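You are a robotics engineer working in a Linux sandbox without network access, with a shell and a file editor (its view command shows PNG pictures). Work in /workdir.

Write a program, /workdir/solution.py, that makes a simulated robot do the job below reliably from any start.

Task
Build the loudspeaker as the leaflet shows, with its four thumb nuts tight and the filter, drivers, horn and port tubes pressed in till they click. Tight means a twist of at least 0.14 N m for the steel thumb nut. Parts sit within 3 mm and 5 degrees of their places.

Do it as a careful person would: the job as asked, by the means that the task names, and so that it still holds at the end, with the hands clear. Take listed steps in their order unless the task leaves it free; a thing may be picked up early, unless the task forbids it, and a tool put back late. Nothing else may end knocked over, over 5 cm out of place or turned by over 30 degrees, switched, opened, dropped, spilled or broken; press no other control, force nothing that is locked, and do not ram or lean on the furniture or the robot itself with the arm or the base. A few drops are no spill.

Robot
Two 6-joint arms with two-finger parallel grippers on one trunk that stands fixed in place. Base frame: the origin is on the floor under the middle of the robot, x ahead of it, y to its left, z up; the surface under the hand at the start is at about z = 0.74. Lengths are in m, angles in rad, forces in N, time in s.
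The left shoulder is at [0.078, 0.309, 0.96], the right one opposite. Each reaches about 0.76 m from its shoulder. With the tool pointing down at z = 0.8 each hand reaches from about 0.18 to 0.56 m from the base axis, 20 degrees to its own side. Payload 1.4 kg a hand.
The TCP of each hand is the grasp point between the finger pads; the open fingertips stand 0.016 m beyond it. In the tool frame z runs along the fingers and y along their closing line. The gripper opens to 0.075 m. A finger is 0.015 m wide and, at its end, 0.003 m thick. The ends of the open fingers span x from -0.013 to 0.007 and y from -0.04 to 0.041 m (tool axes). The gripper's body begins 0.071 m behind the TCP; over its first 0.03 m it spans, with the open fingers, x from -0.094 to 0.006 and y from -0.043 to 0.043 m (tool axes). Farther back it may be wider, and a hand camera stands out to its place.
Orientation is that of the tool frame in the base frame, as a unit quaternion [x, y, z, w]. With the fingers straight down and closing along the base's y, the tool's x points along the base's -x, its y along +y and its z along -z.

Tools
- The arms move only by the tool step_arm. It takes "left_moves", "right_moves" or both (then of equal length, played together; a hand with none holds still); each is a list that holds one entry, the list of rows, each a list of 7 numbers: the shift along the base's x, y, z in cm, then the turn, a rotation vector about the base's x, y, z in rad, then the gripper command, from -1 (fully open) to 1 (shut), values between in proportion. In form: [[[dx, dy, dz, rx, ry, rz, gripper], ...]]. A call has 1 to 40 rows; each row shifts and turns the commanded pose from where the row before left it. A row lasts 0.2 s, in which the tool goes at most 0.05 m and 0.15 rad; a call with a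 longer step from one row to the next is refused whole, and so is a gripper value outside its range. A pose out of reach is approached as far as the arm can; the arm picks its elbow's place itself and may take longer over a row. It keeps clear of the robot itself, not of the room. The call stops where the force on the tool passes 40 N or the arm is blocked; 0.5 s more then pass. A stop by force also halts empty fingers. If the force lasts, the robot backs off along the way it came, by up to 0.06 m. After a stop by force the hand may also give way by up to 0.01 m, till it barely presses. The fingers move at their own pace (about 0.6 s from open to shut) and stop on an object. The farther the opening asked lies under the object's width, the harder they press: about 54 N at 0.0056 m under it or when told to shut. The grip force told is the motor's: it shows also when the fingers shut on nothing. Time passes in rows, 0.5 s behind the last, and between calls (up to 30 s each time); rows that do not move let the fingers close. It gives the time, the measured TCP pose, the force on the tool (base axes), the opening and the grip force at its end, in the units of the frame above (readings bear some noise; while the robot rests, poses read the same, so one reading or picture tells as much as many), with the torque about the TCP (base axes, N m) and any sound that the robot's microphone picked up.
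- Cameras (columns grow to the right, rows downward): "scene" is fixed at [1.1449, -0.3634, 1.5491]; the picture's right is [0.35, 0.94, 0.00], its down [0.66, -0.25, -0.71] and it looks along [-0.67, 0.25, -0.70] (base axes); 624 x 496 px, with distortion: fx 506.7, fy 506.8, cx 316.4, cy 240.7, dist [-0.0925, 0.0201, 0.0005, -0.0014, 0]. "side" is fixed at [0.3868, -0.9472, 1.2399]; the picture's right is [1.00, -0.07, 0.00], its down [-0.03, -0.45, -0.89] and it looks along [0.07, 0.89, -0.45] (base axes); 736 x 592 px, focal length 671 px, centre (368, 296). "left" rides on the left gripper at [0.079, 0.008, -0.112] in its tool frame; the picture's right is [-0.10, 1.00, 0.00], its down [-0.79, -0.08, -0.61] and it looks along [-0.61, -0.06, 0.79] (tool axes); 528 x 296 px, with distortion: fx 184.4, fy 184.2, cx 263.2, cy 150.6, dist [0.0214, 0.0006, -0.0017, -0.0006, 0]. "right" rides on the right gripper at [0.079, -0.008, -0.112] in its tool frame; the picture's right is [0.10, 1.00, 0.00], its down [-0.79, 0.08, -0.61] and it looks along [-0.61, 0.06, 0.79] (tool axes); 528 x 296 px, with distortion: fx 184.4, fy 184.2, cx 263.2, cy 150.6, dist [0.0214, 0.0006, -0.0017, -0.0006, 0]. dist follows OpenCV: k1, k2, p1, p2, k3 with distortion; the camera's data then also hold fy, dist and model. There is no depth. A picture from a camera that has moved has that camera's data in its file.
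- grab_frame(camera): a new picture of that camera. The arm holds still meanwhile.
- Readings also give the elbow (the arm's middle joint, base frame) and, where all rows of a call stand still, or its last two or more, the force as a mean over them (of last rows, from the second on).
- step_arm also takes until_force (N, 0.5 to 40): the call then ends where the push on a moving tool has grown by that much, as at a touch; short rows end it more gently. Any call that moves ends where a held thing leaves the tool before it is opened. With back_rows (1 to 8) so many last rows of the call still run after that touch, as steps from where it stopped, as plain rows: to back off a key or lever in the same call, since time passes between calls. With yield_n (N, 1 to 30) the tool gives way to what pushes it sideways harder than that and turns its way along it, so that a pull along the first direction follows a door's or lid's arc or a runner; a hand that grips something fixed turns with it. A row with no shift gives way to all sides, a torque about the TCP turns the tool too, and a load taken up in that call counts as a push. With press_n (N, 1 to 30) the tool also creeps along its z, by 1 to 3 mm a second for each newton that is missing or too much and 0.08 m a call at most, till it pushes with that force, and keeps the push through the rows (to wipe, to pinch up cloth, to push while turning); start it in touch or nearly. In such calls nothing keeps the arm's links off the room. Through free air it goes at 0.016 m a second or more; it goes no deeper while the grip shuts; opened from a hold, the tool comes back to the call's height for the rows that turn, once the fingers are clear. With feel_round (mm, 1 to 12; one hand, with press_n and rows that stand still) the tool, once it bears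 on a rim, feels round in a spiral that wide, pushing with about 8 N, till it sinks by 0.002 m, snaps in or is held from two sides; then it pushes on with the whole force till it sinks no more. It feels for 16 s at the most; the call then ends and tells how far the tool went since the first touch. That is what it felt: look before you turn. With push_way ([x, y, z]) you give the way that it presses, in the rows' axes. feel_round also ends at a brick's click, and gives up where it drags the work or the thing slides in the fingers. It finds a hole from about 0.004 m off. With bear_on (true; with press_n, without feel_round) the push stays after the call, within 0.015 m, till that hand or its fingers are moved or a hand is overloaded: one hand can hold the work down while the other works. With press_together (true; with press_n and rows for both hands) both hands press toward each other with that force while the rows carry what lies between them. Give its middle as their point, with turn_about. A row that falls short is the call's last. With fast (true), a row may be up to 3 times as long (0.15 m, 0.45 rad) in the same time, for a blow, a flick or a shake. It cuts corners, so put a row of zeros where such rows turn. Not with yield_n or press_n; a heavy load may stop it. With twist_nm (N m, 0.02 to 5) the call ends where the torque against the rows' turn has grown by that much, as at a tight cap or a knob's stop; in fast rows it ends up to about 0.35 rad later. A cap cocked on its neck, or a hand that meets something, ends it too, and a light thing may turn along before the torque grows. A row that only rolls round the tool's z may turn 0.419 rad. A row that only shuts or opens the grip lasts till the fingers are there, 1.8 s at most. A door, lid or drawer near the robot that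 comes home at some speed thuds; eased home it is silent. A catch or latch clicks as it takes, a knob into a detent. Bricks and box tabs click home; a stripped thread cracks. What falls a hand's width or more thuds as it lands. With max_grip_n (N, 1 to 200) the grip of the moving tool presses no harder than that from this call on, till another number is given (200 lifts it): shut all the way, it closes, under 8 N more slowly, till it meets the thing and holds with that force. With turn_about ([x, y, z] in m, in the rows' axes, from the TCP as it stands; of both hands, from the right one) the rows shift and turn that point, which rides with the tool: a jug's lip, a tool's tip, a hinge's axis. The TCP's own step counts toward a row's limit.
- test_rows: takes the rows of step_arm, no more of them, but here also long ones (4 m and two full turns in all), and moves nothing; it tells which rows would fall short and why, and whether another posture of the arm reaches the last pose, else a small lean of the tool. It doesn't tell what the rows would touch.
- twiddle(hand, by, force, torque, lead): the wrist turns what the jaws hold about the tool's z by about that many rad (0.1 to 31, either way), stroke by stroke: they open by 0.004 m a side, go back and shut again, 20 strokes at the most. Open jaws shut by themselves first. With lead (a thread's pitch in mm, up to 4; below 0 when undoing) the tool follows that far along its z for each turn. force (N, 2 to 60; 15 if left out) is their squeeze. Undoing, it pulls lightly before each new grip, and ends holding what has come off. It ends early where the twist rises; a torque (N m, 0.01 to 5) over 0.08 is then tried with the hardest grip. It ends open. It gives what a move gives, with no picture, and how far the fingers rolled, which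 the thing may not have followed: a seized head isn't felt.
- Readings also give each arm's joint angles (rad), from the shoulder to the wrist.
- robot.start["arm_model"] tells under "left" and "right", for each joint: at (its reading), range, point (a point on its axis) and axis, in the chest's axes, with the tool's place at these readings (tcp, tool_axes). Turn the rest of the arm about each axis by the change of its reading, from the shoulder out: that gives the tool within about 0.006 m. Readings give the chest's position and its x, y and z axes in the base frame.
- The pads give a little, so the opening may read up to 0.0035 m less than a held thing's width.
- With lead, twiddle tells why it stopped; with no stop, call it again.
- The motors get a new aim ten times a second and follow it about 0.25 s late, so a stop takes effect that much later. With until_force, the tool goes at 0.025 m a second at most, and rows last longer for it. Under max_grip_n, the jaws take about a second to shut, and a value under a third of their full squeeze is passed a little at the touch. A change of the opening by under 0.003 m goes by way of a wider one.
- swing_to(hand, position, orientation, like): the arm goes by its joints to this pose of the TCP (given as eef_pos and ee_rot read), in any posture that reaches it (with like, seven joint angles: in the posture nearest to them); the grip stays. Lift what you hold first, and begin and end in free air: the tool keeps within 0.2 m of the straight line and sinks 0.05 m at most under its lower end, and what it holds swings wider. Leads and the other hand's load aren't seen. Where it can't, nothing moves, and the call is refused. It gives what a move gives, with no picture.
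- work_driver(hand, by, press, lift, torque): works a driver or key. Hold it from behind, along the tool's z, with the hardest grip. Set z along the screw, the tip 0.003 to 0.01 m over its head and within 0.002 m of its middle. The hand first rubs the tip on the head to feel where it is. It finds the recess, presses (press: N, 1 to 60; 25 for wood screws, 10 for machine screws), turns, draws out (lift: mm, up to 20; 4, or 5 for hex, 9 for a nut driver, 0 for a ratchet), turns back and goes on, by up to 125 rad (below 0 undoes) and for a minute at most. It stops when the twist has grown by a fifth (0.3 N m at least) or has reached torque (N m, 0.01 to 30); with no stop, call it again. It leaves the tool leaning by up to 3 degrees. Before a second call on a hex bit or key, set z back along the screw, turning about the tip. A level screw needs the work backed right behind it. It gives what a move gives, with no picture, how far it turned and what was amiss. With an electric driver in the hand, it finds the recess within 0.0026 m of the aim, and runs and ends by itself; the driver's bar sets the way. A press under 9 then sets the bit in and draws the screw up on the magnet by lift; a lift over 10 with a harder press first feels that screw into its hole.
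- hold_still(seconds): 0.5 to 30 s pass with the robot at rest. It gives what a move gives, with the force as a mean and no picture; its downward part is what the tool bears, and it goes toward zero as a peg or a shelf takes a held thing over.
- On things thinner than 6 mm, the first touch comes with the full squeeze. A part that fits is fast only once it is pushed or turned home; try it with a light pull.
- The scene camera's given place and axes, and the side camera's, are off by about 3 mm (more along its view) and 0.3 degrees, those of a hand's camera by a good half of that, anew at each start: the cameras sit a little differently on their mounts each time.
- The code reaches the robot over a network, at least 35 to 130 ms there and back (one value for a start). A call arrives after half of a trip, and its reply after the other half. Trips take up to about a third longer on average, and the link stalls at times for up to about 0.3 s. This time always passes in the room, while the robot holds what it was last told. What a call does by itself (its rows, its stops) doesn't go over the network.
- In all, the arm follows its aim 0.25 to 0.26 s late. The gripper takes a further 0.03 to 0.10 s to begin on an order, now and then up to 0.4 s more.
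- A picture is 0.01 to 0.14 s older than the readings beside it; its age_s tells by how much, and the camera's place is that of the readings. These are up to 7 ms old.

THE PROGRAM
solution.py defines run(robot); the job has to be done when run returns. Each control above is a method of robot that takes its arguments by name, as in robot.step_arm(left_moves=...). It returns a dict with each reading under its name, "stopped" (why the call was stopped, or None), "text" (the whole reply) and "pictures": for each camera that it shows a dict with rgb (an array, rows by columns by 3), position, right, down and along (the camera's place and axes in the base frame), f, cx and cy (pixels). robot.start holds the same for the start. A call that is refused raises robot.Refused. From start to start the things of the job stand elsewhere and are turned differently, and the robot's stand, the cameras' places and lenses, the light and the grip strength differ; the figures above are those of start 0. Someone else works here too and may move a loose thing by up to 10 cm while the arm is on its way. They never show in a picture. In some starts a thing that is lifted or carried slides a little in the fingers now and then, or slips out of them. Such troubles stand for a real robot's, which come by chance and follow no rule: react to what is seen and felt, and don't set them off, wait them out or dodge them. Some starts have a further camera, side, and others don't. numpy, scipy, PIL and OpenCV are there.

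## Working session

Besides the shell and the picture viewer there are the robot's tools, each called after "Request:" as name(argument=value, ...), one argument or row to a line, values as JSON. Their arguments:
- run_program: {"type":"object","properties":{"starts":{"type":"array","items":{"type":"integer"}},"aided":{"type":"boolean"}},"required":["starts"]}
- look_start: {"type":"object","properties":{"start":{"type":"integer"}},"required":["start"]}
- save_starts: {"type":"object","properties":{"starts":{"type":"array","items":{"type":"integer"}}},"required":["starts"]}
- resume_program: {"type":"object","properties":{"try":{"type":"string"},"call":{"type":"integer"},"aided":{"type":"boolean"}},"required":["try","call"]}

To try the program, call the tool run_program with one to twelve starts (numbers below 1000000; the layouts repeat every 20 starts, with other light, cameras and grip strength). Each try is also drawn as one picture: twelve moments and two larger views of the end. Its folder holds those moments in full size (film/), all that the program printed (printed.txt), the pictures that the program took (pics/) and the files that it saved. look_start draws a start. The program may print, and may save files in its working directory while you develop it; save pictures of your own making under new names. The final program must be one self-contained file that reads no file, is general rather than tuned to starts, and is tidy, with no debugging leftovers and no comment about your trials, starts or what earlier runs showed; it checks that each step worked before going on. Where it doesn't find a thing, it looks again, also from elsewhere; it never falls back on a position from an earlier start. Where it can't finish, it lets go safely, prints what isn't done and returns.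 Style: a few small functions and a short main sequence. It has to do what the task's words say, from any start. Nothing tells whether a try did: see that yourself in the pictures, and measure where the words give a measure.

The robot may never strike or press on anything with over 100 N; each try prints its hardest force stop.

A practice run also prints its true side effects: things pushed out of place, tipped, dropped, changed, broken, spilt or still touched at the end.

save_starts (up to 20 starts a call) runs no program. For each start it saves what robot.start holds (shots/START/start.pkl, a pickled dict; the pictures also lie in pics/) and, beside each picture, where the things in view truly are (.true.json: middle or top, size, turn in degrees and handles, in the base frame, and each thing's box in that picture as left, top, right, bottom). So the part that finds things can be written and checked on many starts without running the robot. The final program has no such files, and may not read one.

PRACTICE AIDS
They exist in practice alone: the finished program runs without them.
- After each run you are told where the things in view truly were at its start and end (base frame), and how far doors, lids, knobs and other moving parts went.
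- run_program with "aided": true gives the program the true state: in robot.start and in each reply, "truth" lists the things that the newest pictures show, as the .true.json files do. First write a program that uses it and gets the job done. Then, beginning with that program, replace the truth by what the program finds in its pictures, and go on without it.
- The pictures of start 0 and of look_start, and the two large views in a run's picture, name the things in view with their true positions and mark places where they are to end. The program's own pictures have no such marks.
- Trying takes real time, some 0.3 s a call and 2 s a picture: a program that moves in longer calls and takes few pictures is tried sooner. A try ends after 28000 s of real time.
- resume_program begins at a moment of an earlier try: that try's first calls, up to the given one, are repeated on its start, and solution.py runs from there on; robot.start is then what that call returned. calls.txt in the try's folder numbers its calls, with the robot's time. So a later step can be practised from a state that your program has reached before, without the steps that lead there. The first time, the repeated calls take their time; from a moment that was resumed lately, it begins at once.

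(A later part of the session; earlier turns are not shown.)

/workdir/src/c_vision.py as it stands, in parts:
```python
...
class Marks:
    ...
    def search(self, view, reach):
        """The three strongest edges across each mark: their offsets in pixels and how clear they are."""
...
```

```bash
cd /workdir; awk '/checkpoint 7/,0' runs/020_start101/log.txt | grep -v "checkpoint" | cut -c1-150 | head -120
```

```text
#271 t=539 TAKE nut right worth 0.99 lean 12 drop 0 [413.3 -382.2 748.1]
  #273 look r 0.82/428  [0.4 0.1 -0.4 0.1 -0.1 -0.0] nut 0.76/41
  #275 look r 0.81/351  [0.2 -0.2 -0.3 -0.0 -0.0 -0.1] nut 0.78/43
  #276 taken [0.6 -0.9 -0.0] w20.5 F[-1.7 1.4 1.4] Mz-0.05 tilt 0
  #279 look r 0.81/185  [0.6 -0.0 -0.6 0.0 -0.1 0.0] 
  #281 lined [-0.7 -0.0 24.2] cab [-202.3 -91.2 -54.9] T[-201.0 -90.0 -54.0 -7.0 0.0]
  #282 let go at [-203.1 -90.2 -79.6] T[-202.0 -90.0 -79.0 -7.0 0.0] w20.5 F[-4.0 -4.0 0.4] Mz0.01
  #285 look r 0.83/460  [-0.1 0.2 -0.2 -0.0 -0.2 0.1] nut 0.84/37
#285 t=565 TAKE nut left worth 0.87 lean 37 drop 0 [387.4 5.9 748.0]
  #288 look l 0.74/416  [0.0 0.4 -0.4 0.1 -0.2 0.0] nut 0.78/40
  #290 look l 0.74/165  [-0.1 0.0 -0.0 0.0 -0.0 -0.0] nut 0.70/37
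  #291 taken [-0.3 -0.5 -0.3] w20.6 F[-0.3 -0.3 1.5] Mz0.02 tilt 0
  #294 look l 0.81/550  [0.2 -0.5 0.5 -0.4 0.0 -0.2] cab 0.82/124
  #294 held 0.77/23 [0.1 0.1 0.1 0.0 -0.9 -0.0] vs grasp [0.1 0.1 -0.9]
  #296 look l 0.81/554  [-0.1 -0.4 0.2 -0.2 0.0 -0.0] cab 0.83/122
  #296 held 0.81/23 [0.0 0.0 0.0 0.0 0.3 -0.0] vs grasp [0.1 0.1 -0.6]
  #296 lined [0.1 0.2 14.0] cab [-0.0 0.3 14.0] T[1.0 0.0 14.0 -6.0 1.0]
FAULT nut aimed 2.5 mm off
    #298 r0.5 f0.5 [-1.1 -3.8 8.0] T[-0.0 -4.0 8.0 -7.0 1.0] w20.6 F[-1.3 0.1 0.4] Mz0.03
    #299 rub [2.0 -2.6 7.4] T[3.0 -3.0 8.0 1.0 1.0] w20.6 F[8.3 -4.8 3.2] Mz0.07
    #300 rub [-2.3 -3.9 7.8] T[-0.0 -4.0 8.0 -7.0 1.0] w20.6 F[2.6 -1.1 0.8] Mz-0.05
    #301 rub [2.7 -5.4 7.3] T[4.0 -7.0 8.0 0.0 1.0] w20.6 F[7.4 -4.4 1.2] Mz0.06
    #302 rub [-0.9 -1.3 6.9] T[1.0 -1.0 8.0 -7.0 1.0] w20.6 F[-11.5 7.2 -0.8] Mz-0.08
    #303 rub [-0.7 -7.6 7.0] T[1.0 -7.0 8.0 1.0 1.0] w20.6 F[5.1 -3.9 0.6] Mz0.06
    #304 rub [3.5 -2.3 8.1] T[4.0 -5.0 8.0 -7.0 1.0] w20.6 F[5.9 -3.6 0.7] Mz-0.07
    #305 rub [-3.3 -5.3 7.4] T[-2.0 -6.0 8.0 1.0 0.0] w20.6 F[4.4 -2.7 0.8] Mz0.04
    #306 rub [3.5 -4.6 7.2] T[5.0 -5.0 8.0 -7.0 1.0] w20.6 F[-5.2 3.1 0.4] Mz-0.05
    #307 rub [-2.3 -1.4 7.4] T[-1.0 -3.0 8.0 0.0 1.0] w20.6 F[5.2 -2.6 2.4] Mz0.07
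    #308 rub [0.1 -5.5 7.3] T[2.0 -6.0 8.0 -6.0 1.0] w20.6 F[-5.6 4.3 0.9] Mz-0.03
    #309 rub [1.6 -0.9 7.7] T[3.0 -2.0 8.0 0.0 1.0] w20.6 F[10.3 -5.3 1.7] Mz0.02
    #310 rub [-3.0 -1.1 6.0] T[-0.0 -1.0 6.0 6.0 0.0] w20.7 F[-3.1 5.4 -0.6] Mz-0.47
    #311 r0.0 f-1.0 [1.4 -4.1 17.8] T[5.0 -3.0 17.0 6.0 2.0] w20.7 F[12.0 -6.4 -0.4] Mz-0.08
  #313 look l 0.82/547  [0.3 -1.0 0.3 -0.3 -0.0 -0.1] cab 0.85/125
  #313 held 0.72/24 [-0.2 -0.0 -0.3 0.0 -0.9 -0.0] vs grasp [-0.1 -0.2 -1.4]
  #315 look l 0.80/553  [0.0 0.2 0.2 -0.0 0.1 -0.0] cab 0.80/120
  #315 held 0.78/23 [-0.1 0.0 -0.0 -0.0 -0.0 0.0] vs grasp [-0.2 -0.2 -1.5]
  #315 lined [0.3 0.4 10.7] cab [0.0 0.4 10.7] T[2.0 0.0 10.0 7.0 1.0]
    #316 r0.5 f0.5 [0.6 0.4 8.4] T[3.0 0.0 8.0 7.0 1.0] w20.7 F[4.4 -4.2 2.9] Mz0.02
    #317 rub [2.6 0.2 7.8] T[5.0 -2.0 8.0 -1.0 1.0] w20.7 F[2.8 -2.4 1.5] Mz0.06
    #318 rub [-1.3 0.6 8.5] T[2.0 1.0 8.0 7.0 1.0] w20.7 F[1.5 -0.7 0.5] Mz-0.02
    #319 rub [3.5 -1.4 7.9] T[6.0 -4.0 8.0 -1.0 1.0] w20.7 F[2.3 -2.8 1.3] Mz0.08
    #320 rub [0.8 1.4 7.8] T[4.0 1.0 8.0 7.0 2.0] w20.7 F[-9.6 6.6 -0.5] Mz-0.08
    #321 rub [0.6 -1.6 8.3] T[3.0 -3.0 8.0 -1.0 0.0] w20.7 F[9.7 -4.7 0.7] Mz0.08
    #322 stroke 0.0 [-0.9 -2.2 1.8 -0.5 0.1 -0.1] w20.7 F[-4.7 0.6 0.5] Mz0.03 true z 835 yaw 12
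PRINT Trying again: the nut is not in the fingers.
#325 t=640 TROUBLE dev.Trouble: the nut is not in the fingers < check_grip < screw_down < set_in < move_part < fit_part
  #325 let go at [-1.0 -0.4 5.2] T[5.0 -8.0 -3.0 7.0 88.0] w12.4 F[1.4 -0.3 2.3] Mz-0.01
  STRAY left tray [-0.8 -14.0 -0.0]
  #329 look l 0.83/673  [-0.4 0.1 0.6 -0.2 0.1 -0.0] 
  #331 look l 0.81/582  [-0.3 0.2 0.1 -0.0 0.1 0.0] rig 0.44/30
  guess 0.54 [588.9 90.2 830.4]
  #333 look l 0.82/686  [0.4 0.3 -0.3 -0.1 -0.0 0.1] 
  guess 0.50 [589.7 96.9 830.4]
  #335 look l 0.80/642  [-0.2 -0.5 -0.0 -0.2 0.1 -0.1] 
  guess 0.51 [589.7 96.7 830.4]
  #337 look l 0.81/804  [0.8 0.1 -1.6 -0.1 -0.2 -0.0] 
  guess 0.55 [588.9 90.1 836.3]
  #339 look l 0.79/1077  [-0.4 0.7 0.3 -0.1 -0.1 0.1] 
  guess 0.54 [590.3 94.5 830.3]
  #341 look l 0.79/1029  [0.1 -0.3 -0.6 -0.1 -0.1 -0.2] 
  guess 0.57 [589.0 94.6 830.3]
  #343 look l 0.77/1000  [-0.5 -0.5 0.0 0.0 0.0 0.1] 
  guess 0.58 [746.7 -503.3 740.0]
  #346 look r 0.82/851  [-0.2 -0.6 0.0 0.0 -0.2 -0.1] 
  guess 0.58 [587.7 96.6 833.3]
  #348 look r 0.84/376  [0.2 -0.2 -0.1 0.0 -0.1 0.2] 
  guess 0.58 [587.9 95.9 833.3]
  #350 look r 0.86/384  [-0.3 -0.4 0.0 0.1 0.1 -0.0] 
  guess 0.60 [654.2 -377.9 747.5]
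#350 t=687 FOUND nut [654.2 -377.9 747.5] was [589.1 93.1 831.7] true [498.0 -264.0 827.0 0.0]
#350 t=687 TAKE nut right worth 0.90 lean 31 drop 0 [654.2 -377.9 747.5]
  #352 look r 0.73/147  [0.1 -1.0 0.4 -0.2 -0.1 -0.2] nut 0.49/40
  #354 look r 0.71/146  [-0.0 0.5 0.1 0.0 0.0 0.0] nut 0.50/40
  #356 look r 0.77/130  [-0.5 -0.3 0.2 0.0 0.1 -0.1] nut 0.52/39
PRINT Trying again: the nut is not in the fingers.
#359 t=699 TROUBLE dev.Trouble: the nut is not in the fingers < check_grip < grasp < grasp_low < move_part < fit_part
  #359 let go at [69.7 -468.7 -77.7] T[-92.0 -362.0 0.0 -3.0 0.0] w0.0 F[1.3 -0.9 2.9] Mz0.00
  #364 look r 0.79/635  [-0.3 0.6 -0.8 0.2 0.3 0.1] 
  #366 look r 0.80/132  [0.1 -0.5 -1.2 0.1 0.2 -0.3] 
  guess 0.57 [617.9 -381.1 747.5]
  #368 look r 0.82/364  [0.3 -0.6 0.2 0.0 -0.1 0.2] 
  guess 0.59 [617.9 -381.2 747.5]
  #370 look r 0.83/390  [0.3 -0.0 -0.5 0.2 0.1 0.1] 
  guess 0.59 [656.4 -441.4 747.5]
  #372 look r 0.82/654  [0.2 0.0 -0.3 0.0 -0.1 -0.0] 
  guess 0.61 [587.9 94.3 836.2]
  #374 look r 0.81/716  [-0.5 0.2 -0.3 0.1 -0.0 -0.3] 
  guess 0.61 [587.9 94.3 836.2]
  #376 look r 0.83/736  [0.2 -0.1 0.0 -0.1 -0.1 0.2] 
  guess 0.64 [588.6 94.6 836.2]
#376 t=726 FOUND nut [588.6 94.6 836.2] was [654.1 -376.0 748.8] true [595.0 90.0 824.0 90.0]
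#376 t=726 TAKE nut left worth 0.87 lean 37 drop 0 [588.6 94.6 836.2]
  #379 look l 0.82/618  [-0.0 -0.7 -0.2 0.0 -0.0 -0.1] nut 0.54/39
  #381 look l 0.83/652  [-0.3 -0.1 0.3 0.0 0.0 -0.0] nut 0.60/37
PRINT Trying again: the nut is not in the fingers.
#383 t=739 TROUBLE dev.Trouble: the nut is not in the fingers < check_grip < grasp < grasp_low < move_part < fit_part
  #383 let go at [-1.1 -1.4 10.2] T[109.0 -3.0 -91.0 2.0 90.0] w0.0 F[0.4 -0.5 -0.2] Mz-0.04
  #387 look l 0.84/672  [0.1 0.1 0.1 -0.1 -0.0 -0.0] 
  #389 look l 0.82/684  [0.1 0.4 0.0 -0.0 0.1 -0.0] rig 0.39/31
  guess 0.31 [588.6 93.5 827.1]
  #391 look l 0.83/687  [0.4 0.2 0.2 -0.1 -0.1 -0.0] 
  guess 0.35 [594.0 96.0 830.1]
  #393 look l 0.81/640  [0.1 0.0 0.1 -0.2 0.1 -0.1] 
  guess 0.35 [589.6 96.1 836.1]
  #395 look l 0.81/804  [0.5 -0.0 -0.9 -0.1 -0.2 0.1] 
  guess 0.33 [588.0 92.5 833.1]
  #397 look l 0.79/1078  [-0.1 0.5 -0.1 0.0 0.0 -0.0] 
  guess 0.60 [654.3 170.9 749.1]
  #399 look l 0.80/1039  [0.1 -0.2 -0.5 -0.2 -0.1 -0.1] 
  guess 0.42 [587.5 93.3 833.1]
  #401 look l 0.78/993  [-0.5 -0.3 0.2 0.1 0.0 0.1] lef 0.43/65
  guess 0.57 [754.2 -503.3 740.0]
  #404 look r 0.81/852  [0.2 -0.1 -0.2 0.0 -0.1 -0.1] 
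  guess 0.44 [588.6 95.0 833.1]
  #406 look r 0.83/377  [0.4 0.2 0.3 -0.0 -0.1 0.3] 
  guess 0.58 [653.5 -381.2 747.5]
  #408 look r 0.84/380  [0.1 -0.1 -0.5 0.2 0.1 0.1] 
  guess 0.59 [656.6 -383.4 747.5]
#408 t=781 FOUND nut [654.3 170.9 749.1] was [588.5 92.3 836.3] true [746.0 96.0 736.0 90.0]
#408 t=781 TAKE nut left worth 0.87 lean 37 drop 0 [654.3 170.9 749.1]
```

```bash
cd /workdir; awk '/checkpoint 15/,0' runs/020_start109/log.txt | grep -v "checkpoint" | cut -c1-190 | head -50
```

```text
#785 t=1612 TAKE port left worth 0.90 lean 31 drop 0 [636.4 185.1 747.8]
  #788 look l 0.80/396  [-0.0 -0.7 0.2 0.1 0.0 0.1] por 0.80/79
  #790 look l 0.80/362  [0.0 0.3 0.1 0.1 0.1 0.1] por 0.80/80
PRINT Trying again: the port is not in the fingers.
#793 t=1626 TROUBLE dev.Trouble: the port is not in the fingers < check_grip < grasp < grasp_low < move_part < fit_part
  #793 let go at [130.7 356.6 -40.0] T? w28.4 F[-3.9 0.4 -0.7] Mz-0.01
  #798 look l 0.84/404  [-0.1 -0.4 -0.8 0.1 0.0 0.2] 
  #800 look l 0.80/716  [-0.6 -1.0 0.2 -0.0 0.2 0.1] 
  guess 0.75 [637.5 185.6 747.3]
#800 t=1635 FOUND port [637.5 185.6 747.3] was [637.4 185.3 749.9] true False
#800 t=1635 TAKE port left worth 0.90 lean 31 drop 0 [637.5 185.6 747.3]
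  #802 look l 0.81/390  [-0.1 -0.4 0.5 0.1 -0.0 0.1] por 0.79/79
  #804 look l 0.80/372  [-0.0 -0.0 0.2 0.0 0.0 0.0] por 0.79/79
PRINT Trying again: the port is not in the fingers.
#805 t=1644 TROUBLE dev.Trouble: the port is not in the fingers < check_grip < grasp < grasp_low < move_part < fit_part
  #805 let go at [131.9 355.5 -44.1] T? w28.5 F[-0.2 0.2 0.0] Mz-0.02
  #810 look l 0.84/407  [0.1 0.1 -0.7 0.1 -0.0 0.1] 
  #812 look l 0.81/712  [-0.7 -0.7 0.3 0.0 0.2 0.1] 
  guess 0.74 [637.4 185.6 747.3]
#812 t=1654 FOUND port [637.4 185.6 747.3] was [638.7 184.2 745.8] true False
#812 t=1654 TAKE port left worth 0.90 lean 31 drop 0 [637.4 185.6 747.3]
  #814 look l 0.80/396  [0.0 -1.5 0.6 0.1 -0.1 -0.0] por 0.80/80
  #816 look l 0.80/374  [-0.3 -0.1 -0.0 0.0 0.1 0.0] por 0.80/80
PRINT Trying again: the port is not in the fingers.
#818 t=1663 TROUBLE dev.Trouble: the port is not in the fingers < check_grip < grasp < grasp_low < move_part < fit_part
  #818 let go at [131.1 356.0 -43.5] T? w28.1 F[3.2 -0.5 1.6] Mz-0.01
  #823 look l 0.84/398  [-0.1 0.1 -0.8 0.2 0.1 0.1] 
  #825 look l 0.81/718  [-0.6 -0.5 -0.1 0.0 0.2 0.0] 
  guess 0.74 [638.3 185.4 747.3]
#825 t=1673 FOUND port [638.3 185.4 747.3] was [638.0 184.6 746.5] true False
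#825 t=1673 TAKE port left worth 0.90 lean 31 drop 0 [638.3 185.4 747.3]
  #827 look l 0.80/379  [-0.0 0.1 -0.0 0.0 0.0 0.2] por 0.80/80
  #829 look l 0.80/381  [-0.0 -0.9 0.3 0.0 0.0 -0.1] por 0.80/79
PRINT Trying again: the port is not in the fingers.
#832 t=1683 TROUBLE dev.Trouble: the port is not in the fingers < check_grip < grasp < grasp_low < move_part < fit_part
  #832 let go at [132.4 356.9 -42.4] T? w28.5 F[1.5 -1.2 1.2] Mz-0.02
  #837 look l 0.84/403  [0.0 -0.1 -0.8 0.1 -0.0 0.1] 
  #839 look l 0.81/722  [-0.3 -0.6 -0.1 -0.1 0.1 0.0] 
  guess 0.76 [638.4 185.5 747.3]
#839 t=1693 FOUND port [638.4 185.5 747.3] was [639.3 185.5 747.6] true False
#839 t=1693 TAKE port left worth 0.90 lean 31 drop 0 [638.4 185.5 747.3]
  #841 look l 0.80/371  [-0.1 0.4 -0.3 0.1 0.1 0.1] por 0.79/80
  #843 look l 0.78/379  [0.1 -0.1 0.7 -0.0 -0.0 -0.0] por 0.77/79
PRINT Trying again: the port is not in the fingers.
#846 t=1703 TROUBLE dev.Trouble: the port is not in the fingers < check_grip < grasp < grasp_low < move_part < fit_part
  #846 let go at [131.6 357.9 -43.1] T? w28.4 F[-4.0 0.2 -0.5] Mz0.05
  #851 look l 0.83/400  [0.0 -0.2 -1.1 0.1 0.1 0.1] 
  #853 look l 0.82/711  [-0.8 -0.5 -0.4 0.0 0.4 -0.1] 
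  guess 0.73 [638.7 185.4 747.3]
#853 t=1713 FOUND port [638.7 185.4 747.3] was [638.5 186.5 747.0] true False
```

```bash
cd /workdir; python3 - <<'EOF'
import re,glob,numpy as np
out={}
for f in sorted(glob.glob('runs/019_start*/log.txt')+glob.glob('runs/020_start*/log.txt')):
    cur=None; run=f[5:8]
    for l in open(f):
        m=re.search(r'TAKE (\w+) (\w+) worth \S+ lean (\d+)',l)
        if m: cur=dict(name=m[1],lean=int(m[3])); continue
        if cur is None: continue
        m=re.search(r'taken \[(.*?)\] w([\d.]+)',l)
        if m:
            t=np.array(m[1].split(),float); a=np.radians(cur['lean'])
            out.setdefault((cur['name'],run),[]).append('%d:%.1f(%+.1f)'%(cur['lean'],float(m[2]),-t[0]*np.sin(a)-t[1]*np.cos(a))); cur=None
        m=re.search(r'let go.* w([\d.]+)',l)
        if m and cur: out.setdefault((cur['name'],run),[]).append('%d:%s!'%(cur['lean'],m[1])); cur=None
for k,v in sorted(out.items()):
    if k[0] in('port','driver','horn'): print(k,' '.join(sorted(v,key=lambda s:int(s.split(':')[0]))))
EOF
grep -B1 -A3 "not in the fingers" runs/020_start10[568]/log.txt | grep "TROUBLE\|let go" | cut -c1-220
```

```text
('driver', '019') 12:52.4(+0.0) 12:52.5(-0.3) 12:52.3(-0.2) 12:52.7(+3.1) 12:52.3(-0.4) 12:52.5(+0.1) 18:51.9(+1.4) 18:52.4(+1.2) 23:52.3(+0.5) 23:52.2(-0.4) 23:52.7(+0.3) 23:52.5(-0.2) 23:52.4(-0.9) 27:52.6(+0.5) 27:52.0(-0.6) 27:52.4(-0.7) 31:52.7(+0.4) 31:52.9(-0.2) 31:52.7(+0.1) 31:52.8(+0.7) 34:52.9(+0.7) 34:52.8(-0.4) 37:52.8(-0.6) 37:52.7(+0.6) 37:53.0(+0.2) 37:53.1(-0.2) 40:52.8(+0.6) 40:52.6(+1.1) 40:53.1(-0.5) 40:52.8(+0.4) 43:52.9(+0.3) 43:52.6(-0.5) 43:52.9(+0.3) 43:52.9(+0.3) 43:52.8(+0.9) 43:52.1(+4.3) 43:52.9(-0.5) 43:52.9(-0.6)
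('driver', '020') 12:52.5(+0.2) 12:52.3(-0.5) 12:52.8(+0.7) 12:52.3(-0.4) 12:52.5(-0.8) 12:52.3(-0.6) 12:52.5(-1.4) 12:52.4(+0.3) 18:52.4(+1.1) 18:52.5(-0.0) 23:52.2(+0.5) 23:52.5(+0.1) 23:52.3(+0.9) 23:52.5(+0.7) 23:52.5(-0.7) 23:52.4(-1.1) 31:52.6(+1.0) 31:52.7(+0.2) 31:52.9(+0.2) 31:52.8(-0.3) 31:52.9(-1.2) 31:52.5(+0.2) 34:52.8(-0.6) 37:52.9(+0.7) 37:52.7(-1.0) 37:52.8(-0.0) 37:53.0(-0.6) 37:52.8(+0.6) 37:52.7(-0.5) 40:53.1(+2.1) 40:52.8(+0.7) 40:52.5(+1.3) 40:52.8(-0.5) 40:52.7(+3.5) 43:52.7(-3.0) 43:52.8(+2.6) 43:52.8(+1.2)
('horn', '019') 27:49.1(+1.7) 27:49.2(+3.5) 31:49.1(-0.5) 31:48.9(+0.3) 31:49.2(+1.6) 31:49.1(+0.4) 31:48.9(-0.7) 31:48.9(+0.1) 31:49.0(+2.5) 31:49.0(-1.3) 31:48.9(-0.3) 34:48.9(+0.3) 34:48.7(+2.3) 37:48.9(-0.4)
('horn', '020') 18:49.1(+2.1) 27:48.7(+0.4) 27:48.9(+1.1) 27:48.9(-1.1) 27:49.2(+1.2) 27:48.9(+0.5) 27:49.0(-0.3) 27:48.7(-0.8) 27:48.9(-0.0) 31:49.2(+0.2) 31:48.8(-1.1) 31:49.0(-1.1) 34:48.9(+2.4) 34:49.0(+0.9)
('port', '019') 12:30.4(-0.2) 12:30.2(-0.6) 12:30.4(-0.7) 12:30.6(-0.0) 18:30.2(-0.4) 18:29.6(+0.3) 18:30.6(-0.3) 27:30.7(+0.6) 31:30.1(+1.6) 31:30.7(+0.8) 31:30.7(+2.3) 31:30.3(-1.3) 31:30.3(+1.5) 31:30.2(+1.0) 31:30.7(-0.6) 34:30.6(+0.6) 34:30.2(+2.0) 34:30.4(-0.2) 34:30.2(-0.3) 34:30.4(-0.4) 40:29.0(-0.7)
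('port', '020') 12:30.2(+0.1) 12:30.5(-0.4) 12:30.6(-0.6) 12:30.5(-0.4) 12:28.5! 12:29.3(-0.4) 12:28.5! 27:30.1(+0.2) 27:30.4(+1.7) 31:30.9(+1.2) 31:30.5(+1.5) 31:30.4(+0.7) 31:28.4! 31:28.5! 31:28.1! 31:28.5! 31:28.4! 31:28.4! 31:28.7(+0.1) 34:30.5(-0.8) 34:30.4(+0.7) 34:30.4(+0.4) 34:30.6(-0.3) 34:30.5(+1.6) 34:28.4! 34:28.7(-0.1) 43:28.5! 43:28.6(-0.7)
runs/020_start105/log.txt:#1049 t=2099 TROUBLE dev.Trouble: the port is not in the fingers < check_grip < grasp < grasp_low < move_part < fit_part
runs/020_start105/log.txt-  #1049 let go at [110.9 346.9 -42.3] T? w28.5 F[-2.2 1.1 0.2] Mz-0.05
runs/020_start106/log.txt:#714 t=1455 TROUBLE dev.Trouble: the driver is not in the fingers < check_grip < grip_anew < snap_in < set_in < move_part < fit_part
runs/020_start106/log.txt-  #714 let go at [1.3 -1.3 0.0] T[1.2 -0.7 1.0 1.0 0.0] w0.0 F[-0.1 0.7 1.7] Mz0.03
runs/020_start108/log.txt:#628 t=1360 TROUBLE dev.Trouble: the driver is not in the fingers < check_grip < follow < lift < move_part < fit_part
runs/020_start108/log.txt-  #628 let go at [-16.4 342.5 -19.5] T[-19.0 342.0 -43.0 -4.0 0.0] w0.0 F[-0.9 1.3 0.5] Mz0.01
runs/020_start108/log.txt:#768 t=1566 TROUBLE dev.Trouble: the port is not in the fingers < check_grip < grasp < grasp_low < move_part < fit_part
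runs/020_start108/log.txt-  #768 let go at [138.1 347.4 -40.7] T? w28.4 F[2.4 -1.2 0.1] Mz0.02
runs/020_start108/log.txt:#793 t=1610 TROUBLE dev.Trouble: the port is not in the fingers < check_grip < grasp < grasp_low < move_part < fit_part
runs/020_start108/log.txt-  #793 let go at [-117.5 172.1 -44.3] T? w28.5 F[-0.2 0.5 1.5] Mz0.00
```

```bash
cd /workdir; python3 - <<'EOF'
import re,glob,numpy as np
on,top=[],[]
for f in sorted(glob.glob('runs/020_start*/log.txt')):
    seq=[]
    for l in open(f):
        m=re.search(r'#(\d+) rub \[(.*?)\] T\[(.*?)\].*Mz(\S+)',l)
        if m: seq.append((int(m[1]),np.array(m[2].split(),float),np.array(m[3].split(),float),float(m[4]))); continue
        if seq and '#' in l and 'stopped' not in l:
            s=f'{f[14:17]} #{seq[0][0]} '
            for i,(n,p,t,mz) in enumerate(seq):
                d=np.linalg.norm((p-seq[i-1][1])[:2]) if i else 0
                s+='%s%.1f/%.1f '%('ON' if t[2]<7 else 't',d,p[2])+('(Mz%.2f) '%mz if abs(mz)>.15 else '')
                if i and t[2]<7 and seq[i-1][2][2]<7: on.append(d)
                if i and t[2]>=7 and seq[i-1][2][2]>=7: top.append(d)
            print(s,'off %.1f'%np.linalg.norm(seq[0][2][:2]),'->',l.split()[1]); seq=[]
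print(np.sort(on).round(1)); print(np.sort(top).round(1))
EOF
```

```text
101 #208 t0.0/7.5 ON2.5/5.8 (Mz-0.60)  off 2.0 -> stroke
101 #299 t0.0/7.4 t4.5/7.8 t5.2/7.3 t5.5/6.9 t6.3/7.0 t6.8/8.1 t7.4/7.4 t6.8/7.2 t6.6/7.4 t4.8/7.3 t4.8/7.7 ON4.6/6.0 (Mz-0.47)  off 4.2 -> r0.0
101 #317 t0.0/7.8 t3.9/8.5 t5.2/7.9 t3.9/7.8 t3.0/8.3  off 5.4 -> stroke
102 #249 ON0.0/6.0 ON2.3/6.4  off 0.8 -> stroke
102 #343 t0.0/7.8 ON4.4/5.9 (Mz-0.63) ON0.1/5.6  off 4.2 -> stroke
102 #495 ON0.0/6.2 ON1.9/5.8  off 0.3 -> stroke
102 #577 ON0.0/6.1 ON2.2/6.4  off 0.3 -> stroke
103 #227 ON0.0/5.7 ON2.5/6.3  off 2.1 -> stroke
103 #321 t0.0/7.4 t6.2/7.5 t6.8/7.5 t6.8/7.2 ON6.6/5.5 ON1.6/5.2 (Mz-0.45)  off 4.9 -> stroke
103 #475 ON0.0/5.5 ON3.0/5.8 ON2.3/5.4  off 1.7 -> stroke
103 #553 ON0.0/5.7 ON2.1/6.0  off 1.0 -> stroke
105 #219 t0.0/7.8 t4.8/7.8 ON2.7/6.4  off 4.3 -> stroke
105 #312 t0.0/7.5 t5.2/7.6 t6.4/6.5 ON2.9/5.7  off 6.9 -> stroke
105 #569 ON0.0/5.6 ON2.1/5.8  off 1.6 -> stroke
105 #719 ON0.0/5.3 ON2.8/6.3 ON2.1/6.0  off 1.1 -> stroke
105 #797 ON0.0/6.7 ON1.6/6.5  off 0.3 -> stroke
106 #277 ON0.0/6.5 ON3.8/5.7 (Mz-0.45) ON2.6/5.4  off 0.8 -> stroke
106 #372 ON0.0/5.5 ON2.0/5.6  off 0.2 -> stroke
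106 #524 ON0.0/6.4 ON2.1/6.4  off 0.8 -> stroke
106 #610 ON0.0/5.9 ON3.4/6.2 ON2.9/5.4 ON0.7/5.6 (Mz-0.63)  off 1.1 -> stroke
107 #228 ON0.0/6.6 ON1.8/6.7  off 2.0 -> stroke
107 #323 t0.0/7.1 t6.1/7.8 t5.8/7.8 t4.8/7.5 t4.4/7.7 t4.3/7.7 ON6.3/5.6 ON1.9/6.1 (Mz-0.63) ON0.9/5.5 ON3.0/6.0 ON3.3/5.8 ON3.4/5.7  off 5.1 -> r0.0
107 #342 t0.0/9.4 t6.6/8.7 ON0.2/6.9 (Mz0.16)  off 5.0 -> stroke
107 #482 ON0.0/6.8 ON2.1/6.6  off 0.0 -> stroke
107 #558 ON0.0/6.4 ON2.2/6.1  off 1.0 -> stroke
108 #213 ON0.0/6.1 ON2.3/6.2  off 1.4 -> stroke
108 #306 ON0.0/5.3 ON1.7/5.3  off 1.0 -> stroke
108 #432 ON0.0/6.2 ON2.3/5.8  off 0.0 -> stroke
108 #510 ON0.0/6.0 ON2.2/5.9  off 0.0 -> stroke
109 #209 t0.0/8.4 t5.6/7.8 t5.8/8.0 t7.8/8.0 t7.4/7.7 t6.4/8.4 t8.3/7.8 t7.9/7.8 t6.8/8.1 t4.8/8.0 t6.2/7.9 t7.4/7.7  off 7.2 -> r0.0
109 #228 t0.0/8.2 t3.2/8.3 t3.5/8.6 t5.4/8.4 t0.7/7.0  off 4.1 -> stroke
109 #332 ON0.0/5.0 ON2.7/5.3 ON2.4/5.2  off 0.0 -> stroke
109 #461 ON0.0/5.7 ON2.6/5.2  off 1.0 -> stroke
109 #539 ON0.0/5.6 ON1.9/5.8  off 1.4 -> stroke
[0.1 0.7 0.9 1.6 1.6 1.7 1.8 1.9 1.9 1.9 2.  2.1 2.1 2.1 2.1 2.1 2.2 2.2
 2.2 2.3 2.3 2.3 2.3 2.4 2.5 2.6 2.6 2.7 2.8 2.9 3.  3.  3.3 3.4 3.4 3.8]
[0.7 3.  3.2 3.5 3.9 3.9 4.3 4.4 4.5 4.8 4.8 4.8 4.8 4.8 5.2 5.2 5.2 5.4
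 5.5 5.6 5.8 5.8 6.1 6.2 6.2 6.3 6.4 6.4 6.6 6.6 6.8 6.8 6.8 6.8 6.8 7.4
 7.4 7.4 7.8 7.9 8.3]
```

```bash
cd /workdir; grep -n "stroke\|rub\|TROUBLE\|SET nut\|FOUND" runs/020_start105/log.txt | awk -F: '{print $2 $3}' | cut -c1-140 | awk '/#3[0-9][0-9]|#4[0-9][0-9]|#5[0-9][0-9]/' | head -5; grep -n "does not get tight" runs/020_start105/log.txt; grep -B48 -m1 "PRINT Trying again: the nut does not get tight" runs/020_start105/log.txt | cut -c1-140
```

```text
    #312 rub [6.0 -0.4 7.5] T[6.6 -1.9 7.0 -3.0 1.0] w20.4 F[5.5 -4.2 -0.1] Mz-0.01
    #313 rub [0.8 0.0 7.6] T[2.5 -0.2 8.0 5.0 1.0] w20.4 F[-5.0 2.8 0.8] Mz-0.03
    #314 rub [5.4 -4.4 6.5] T[5.9 -6.0 7.0 -3.0 2.0] w20.4 F[-9.7 3.7 -0.1] Mz0.06
    #315 rub [7.1 -2.1 5.7] T[7.8 -3.8 5.0 5.0 1.0] w20.4 F[-1.3 1.9 -1.2] Mz-0.10
    #316 stroke 0.0 [-3.0 -6.2 -0.9 -0.9 0.7 -0.4] w20.4 F[-2.7 -2.0 0.8] Mz0.06 true z 832 yaw 41
318:PRINT Trying again: the nut does not get tight.
319:#542 t=1071 TROUBLE dev.Trouble: the nut does not get tight < screw_down < set_in < move_part < fit_part
    #447 stroke 6.7 [1.2 -0.6 -1.1 -0.1 -0.0 0.1] w20.3 F[-1.1 0.9 -0.9] Mz0.06 true z 827 yaw -122
    #448 stroke 6.7 [0.5 0.4 -0.3 -0.0 0.2 0.2] w20.3 F[-11.8 3.7 -0.2] Mz0.07 true z 827 yaw -151
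    #449 stroke 6.7 [-0.1 -0.7 -0.5 -0.2 0.4 0.3] w20.3 F[-13.3 2.5 -0.3] Mz-0.01 true z 827 yaw -173
    #453 stroke 6.9 [0.7 -1.0 -0.4 0.1 -0.1 0.2] w19.8 F[-2.8 1.0 -0.7] Mz0.03 true z 827 yaw 158
    #454 stroke 6.9 [0.8 0.6 0.3 0.1 -0.0 0.1] w19.8 F[-5.0 1.0 -0.7] Mz0.05 true z 827 yaw 129
    #455 stroke 6.9 [1.1 0.2 0.8 0.1 0.1 -0.1] w19.8 F[-0.7 -0.1 0.2] Mz0.05 true z 827 yaw 107
    #459 stroke 7.1 [-0.5 -0.9 -0.3 0.1 0.1 -0.0] w20.6 F[10.8 -4.5 -0.3] Mz-0.02 true z 827 yaw 77
    #460 stroke 7.1 [-0.8 0.5 -0.2 0.1 0.2 -0.0] w20.6 F[-3.3 1.2 0.9] Mz0.01 true z 827 yaw 48
    #461 stroke 7.1 [-1.2 1.0 0.0 -0.1 0.3 0.1] w20.6 F[-5.4 0.4 0.2] Mz0.02 true z 827 yaw 26
    #465 stroke 7.3 [0.4 0.0 -0.7 0.1 0.2 -0.1] w20.8 F[-0.2 -0.3 -0.7] Mz-0.05 true z 827 yaw -3
    #466 stroke 7.3 [-1.1 -0.5 0.1 -0.0 0.4 -0.3] w20.8 F[4.5 -0.2 0.1] Mz-0.06 true z 827 yaw -32
    #467 stroke 7.3 [-0.1 0.8 -0.1 0.1 0.4 0.1] w20.8 F[-5.3 0.4 0.3] Mz0.05 true z 827 yaw -53
    #471 stroke 7.6 [1.2 -0.3 -0.3 -0.2 -0.2 0.4] w20.2 F[3.6 -2.0 -0.2] Mz0.01 true z 827 yaw -84
    #472 stroke 7.6 [1.4 0.5 0.5 -0.3 0.0 0.1] w20.2 F[-2.4 0.8 1.2] Mz0.06 true z 827 yaw -113
    #473 stroke 7.6 [0.9 0.6 0.1 -0.2 0.3 0.3] w20.2 F[-3.2 1.6 -0.4] Mz0.02 true z 827 yaw -135
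    #477 stroke 7.8 [1.4 -0.7 -0.3 0.2 0.1 0.2] w20.6 F[4.8 -2.3 0.1] Mz0.03 true z 827 yaw -165
    #478 stroke 7.8 [0.5 0.2 -0.2 0.1 0.4 0.1] w20.6 F[-1.8 -0.6 2.0] Mz0.08 true z 827 yaw 166
    #479 stroke 7.8 [0.4 0.2 -0.0 -0.0 0.3 0.4] w20.6 F[-5.6 1.6 -0.2] Mz0.05 true z 827 yaw 144
    #483 stroke 8.0 [2.2 0.7 0.2 0.2 -0.1 0.2] w20.5 F[4.5 -2.5 0.0] Mz0.00 true z 827 yaw 116
    #484 stroke 8.0 [1.0 0.4 0.5 -0.1 -0.1 0.1] w20.5 F[-4.3 1.4 -0.5] Mz0.03 true z 827 yaw 87
    #485 stroke 8.0 [0.9 -0.0 0.5 -0.3 -0.0 0.0] w20.5 F[-2.6 -0.4 -0.3] Mz0.03 true z 827 yaw 65
    #489 stroke 8.2 [1.3 0.6 -0.2 0.1 -0.1 0.1] w20.0 F[3.0 -2.2 0.0] Mz0.06 true z 827 yaw 36
    #490 stroke 8.2 [0.2 0.3 0.3 0.0 -0.0 -0.1] w20.0 F[-3.3 0.4 1.0] Mz0.04 true z 827 yaw 7
    #491 stroke 8.2 [0.4 1.3 0.6 -0.2 0.0 0.2] w20.0 F[6.2 -2.1 0.0] Mz0.04 true z 827 yaw -15
    #495 stroke 8.4 [1.5 0.2 -1.4 -0.1 0.3 0.1] w20.5 F[3.9 -1.7 0.1] Mz0.04 true z 827 yaw -45
    #496 stroke 8.4 [-0.5 0.5 -0.6 0.2 0.3 0.1] w20.5 F[-3.8 1.6 -0.5] Mz0.05 true z 827 yaw -74
    #497 stroke 8.4 [-2.4 0.0 -0.4 -0.2 0.9 0.3] w20.5 F[-4.7 0.5 0.1] Mz0.06 true z 827 yaw -96
    #501 stroke 8.7 [0.9 0.6 -0.8 -0.2 0.1 0.3] w20.9 F[3.4 -1.4 -0.7] Mz0.03 true z 827 yaw -125
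    #502 stroke 8.7 [0.6 0.6 -0.0 -0.1 0.3 0.1] w20.9 F[5.0 -2.0 -0.3] Mz-0.01 true z 827 yaw -154
    #503 stroke 8.7 [0.1 0.0 -0.3 -0.1 0.3 0.2] w20.9 F[-5.9 1.5 -0.8] Mz0.07 true z 827 yaw -176
    #507 stroke 8.9 [2.1 -0.3 -0.5 0.0 0.4 0.2] w20.2 F[4.4 -2.7 0.3] Mz0.01 true z 827 yaw 156
    #508 stroke 8.9 [0.8 0.0 -0.4 -0.1 0.3 0.2] w20.2 F[-11.6 3.0 -0.8] Mz0.06 true z 827 yaw 127
    #509 stroke 8.9 [0.4 -0.5 -0.5 0.1 0.2 -0.0] w20.2 F[-13.5 2.8 0.0] Mz0.02 true z 827 yaw 105
    #513 stroke 9.1 [0.4 1.0 -1.0 0.4 0.3 0.2] w20.6 F[-2.8 1.9 -1.6] Mz0.07 true z 827 yaw 76
    #514 stroke 9.1 [1.6 0.4 -0.1 0.2 0.1 0.3] w20.6 F[-3.8 1.0 -0.5] Mz0.05 true z 827 yaw 47
    #515 stroke 9.1 [1.0 0.4 -0.4 -0.1 0.1 0.0] w20.6 F[-5.8 0.9 -1.1] Mz0.02 true z 827 yaw 24
    #519 stroke 9.3 [0.9 -1.1 -1.1 -0.1 0.2 -0.2] w20.8 F[-8.1 3.4 -1.0] Mz0.02 true z 827 yaw -5
    #520 stroke 9.3 [-0.1 0.4 -0.3 0.1 0.2 0.3] w20.8 F[-4.1 1.3 -0.3] Mz0.02 true z 827 yaw -34
    #521 stroke 9.3 [-0.1 0.4 -0.3 0.3 0.3 0.1] w20.8 F[-5.3 1.0 -0.2] Mz0.03 true z 827 yaw -56
    #525 stroke 9.6 [0.6 0.5 -0.7 -0.2 -0.0 0.4] w20.1 F[-3.0 1.2 -0.3] Mz0.02 true z 827 yaw -83
    #526 stroke 9.6 [0.2 0.8 0.2 -0.3 0.2 0.2] w20.1 F[-3.2 0.2 0.5] Mz0.02 true z 827 yaw -113
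    #527 stroke 9.6 [0.3 -0.4 0.3 -0.3 0.2 0.3] w20.1 F[-1.2 0.0 0.3] Mz0.03 true z 827 yaw -134
    #531 stroke 9.8 [1.5 -0.0 -0.6 -0.2 0.3 0.3] w20.7 F[3.9 -2.3 -0.7] Mz0.00 true z 827 yaw -164
    #532 stroke 9.8 [-0.0 0.4 -0.2 -0.1 0.7 0.2] w20.7 F[-3.7 0.8 0.1] Mz0.05 true z 827 yaw 167
    #533 stroke 9.8 [-0.2 0.6 -0.6 -0.2 0.4 0.1] w20.7 F[-6.8 0.0 0.4] Mz0.02 true z 827 yaw 145
    #537 stroke 10.0 [1.8 -0.5 0.5 0.2 -0.1 -0.0] w20.6 F[10.3 -3.6 0.2] Mz0.05 true z 827 yaw 116
    #538 stroke 10.0 [0.5 0.4 0.7 -0.2 0.2 0.0] w20.6 F[-1.4 -0.1 0.0] Mz0.05 true z 827 yaw 87
    #539 stroke 10.0 [-0.0 0.2 0.4 -0.1 0.3 0.2] w20.6 F[-4.9 0.5 0.1] Mz0.00 true z 827 yaw 65
PRINT Trying again: the nut does not get tight.
```

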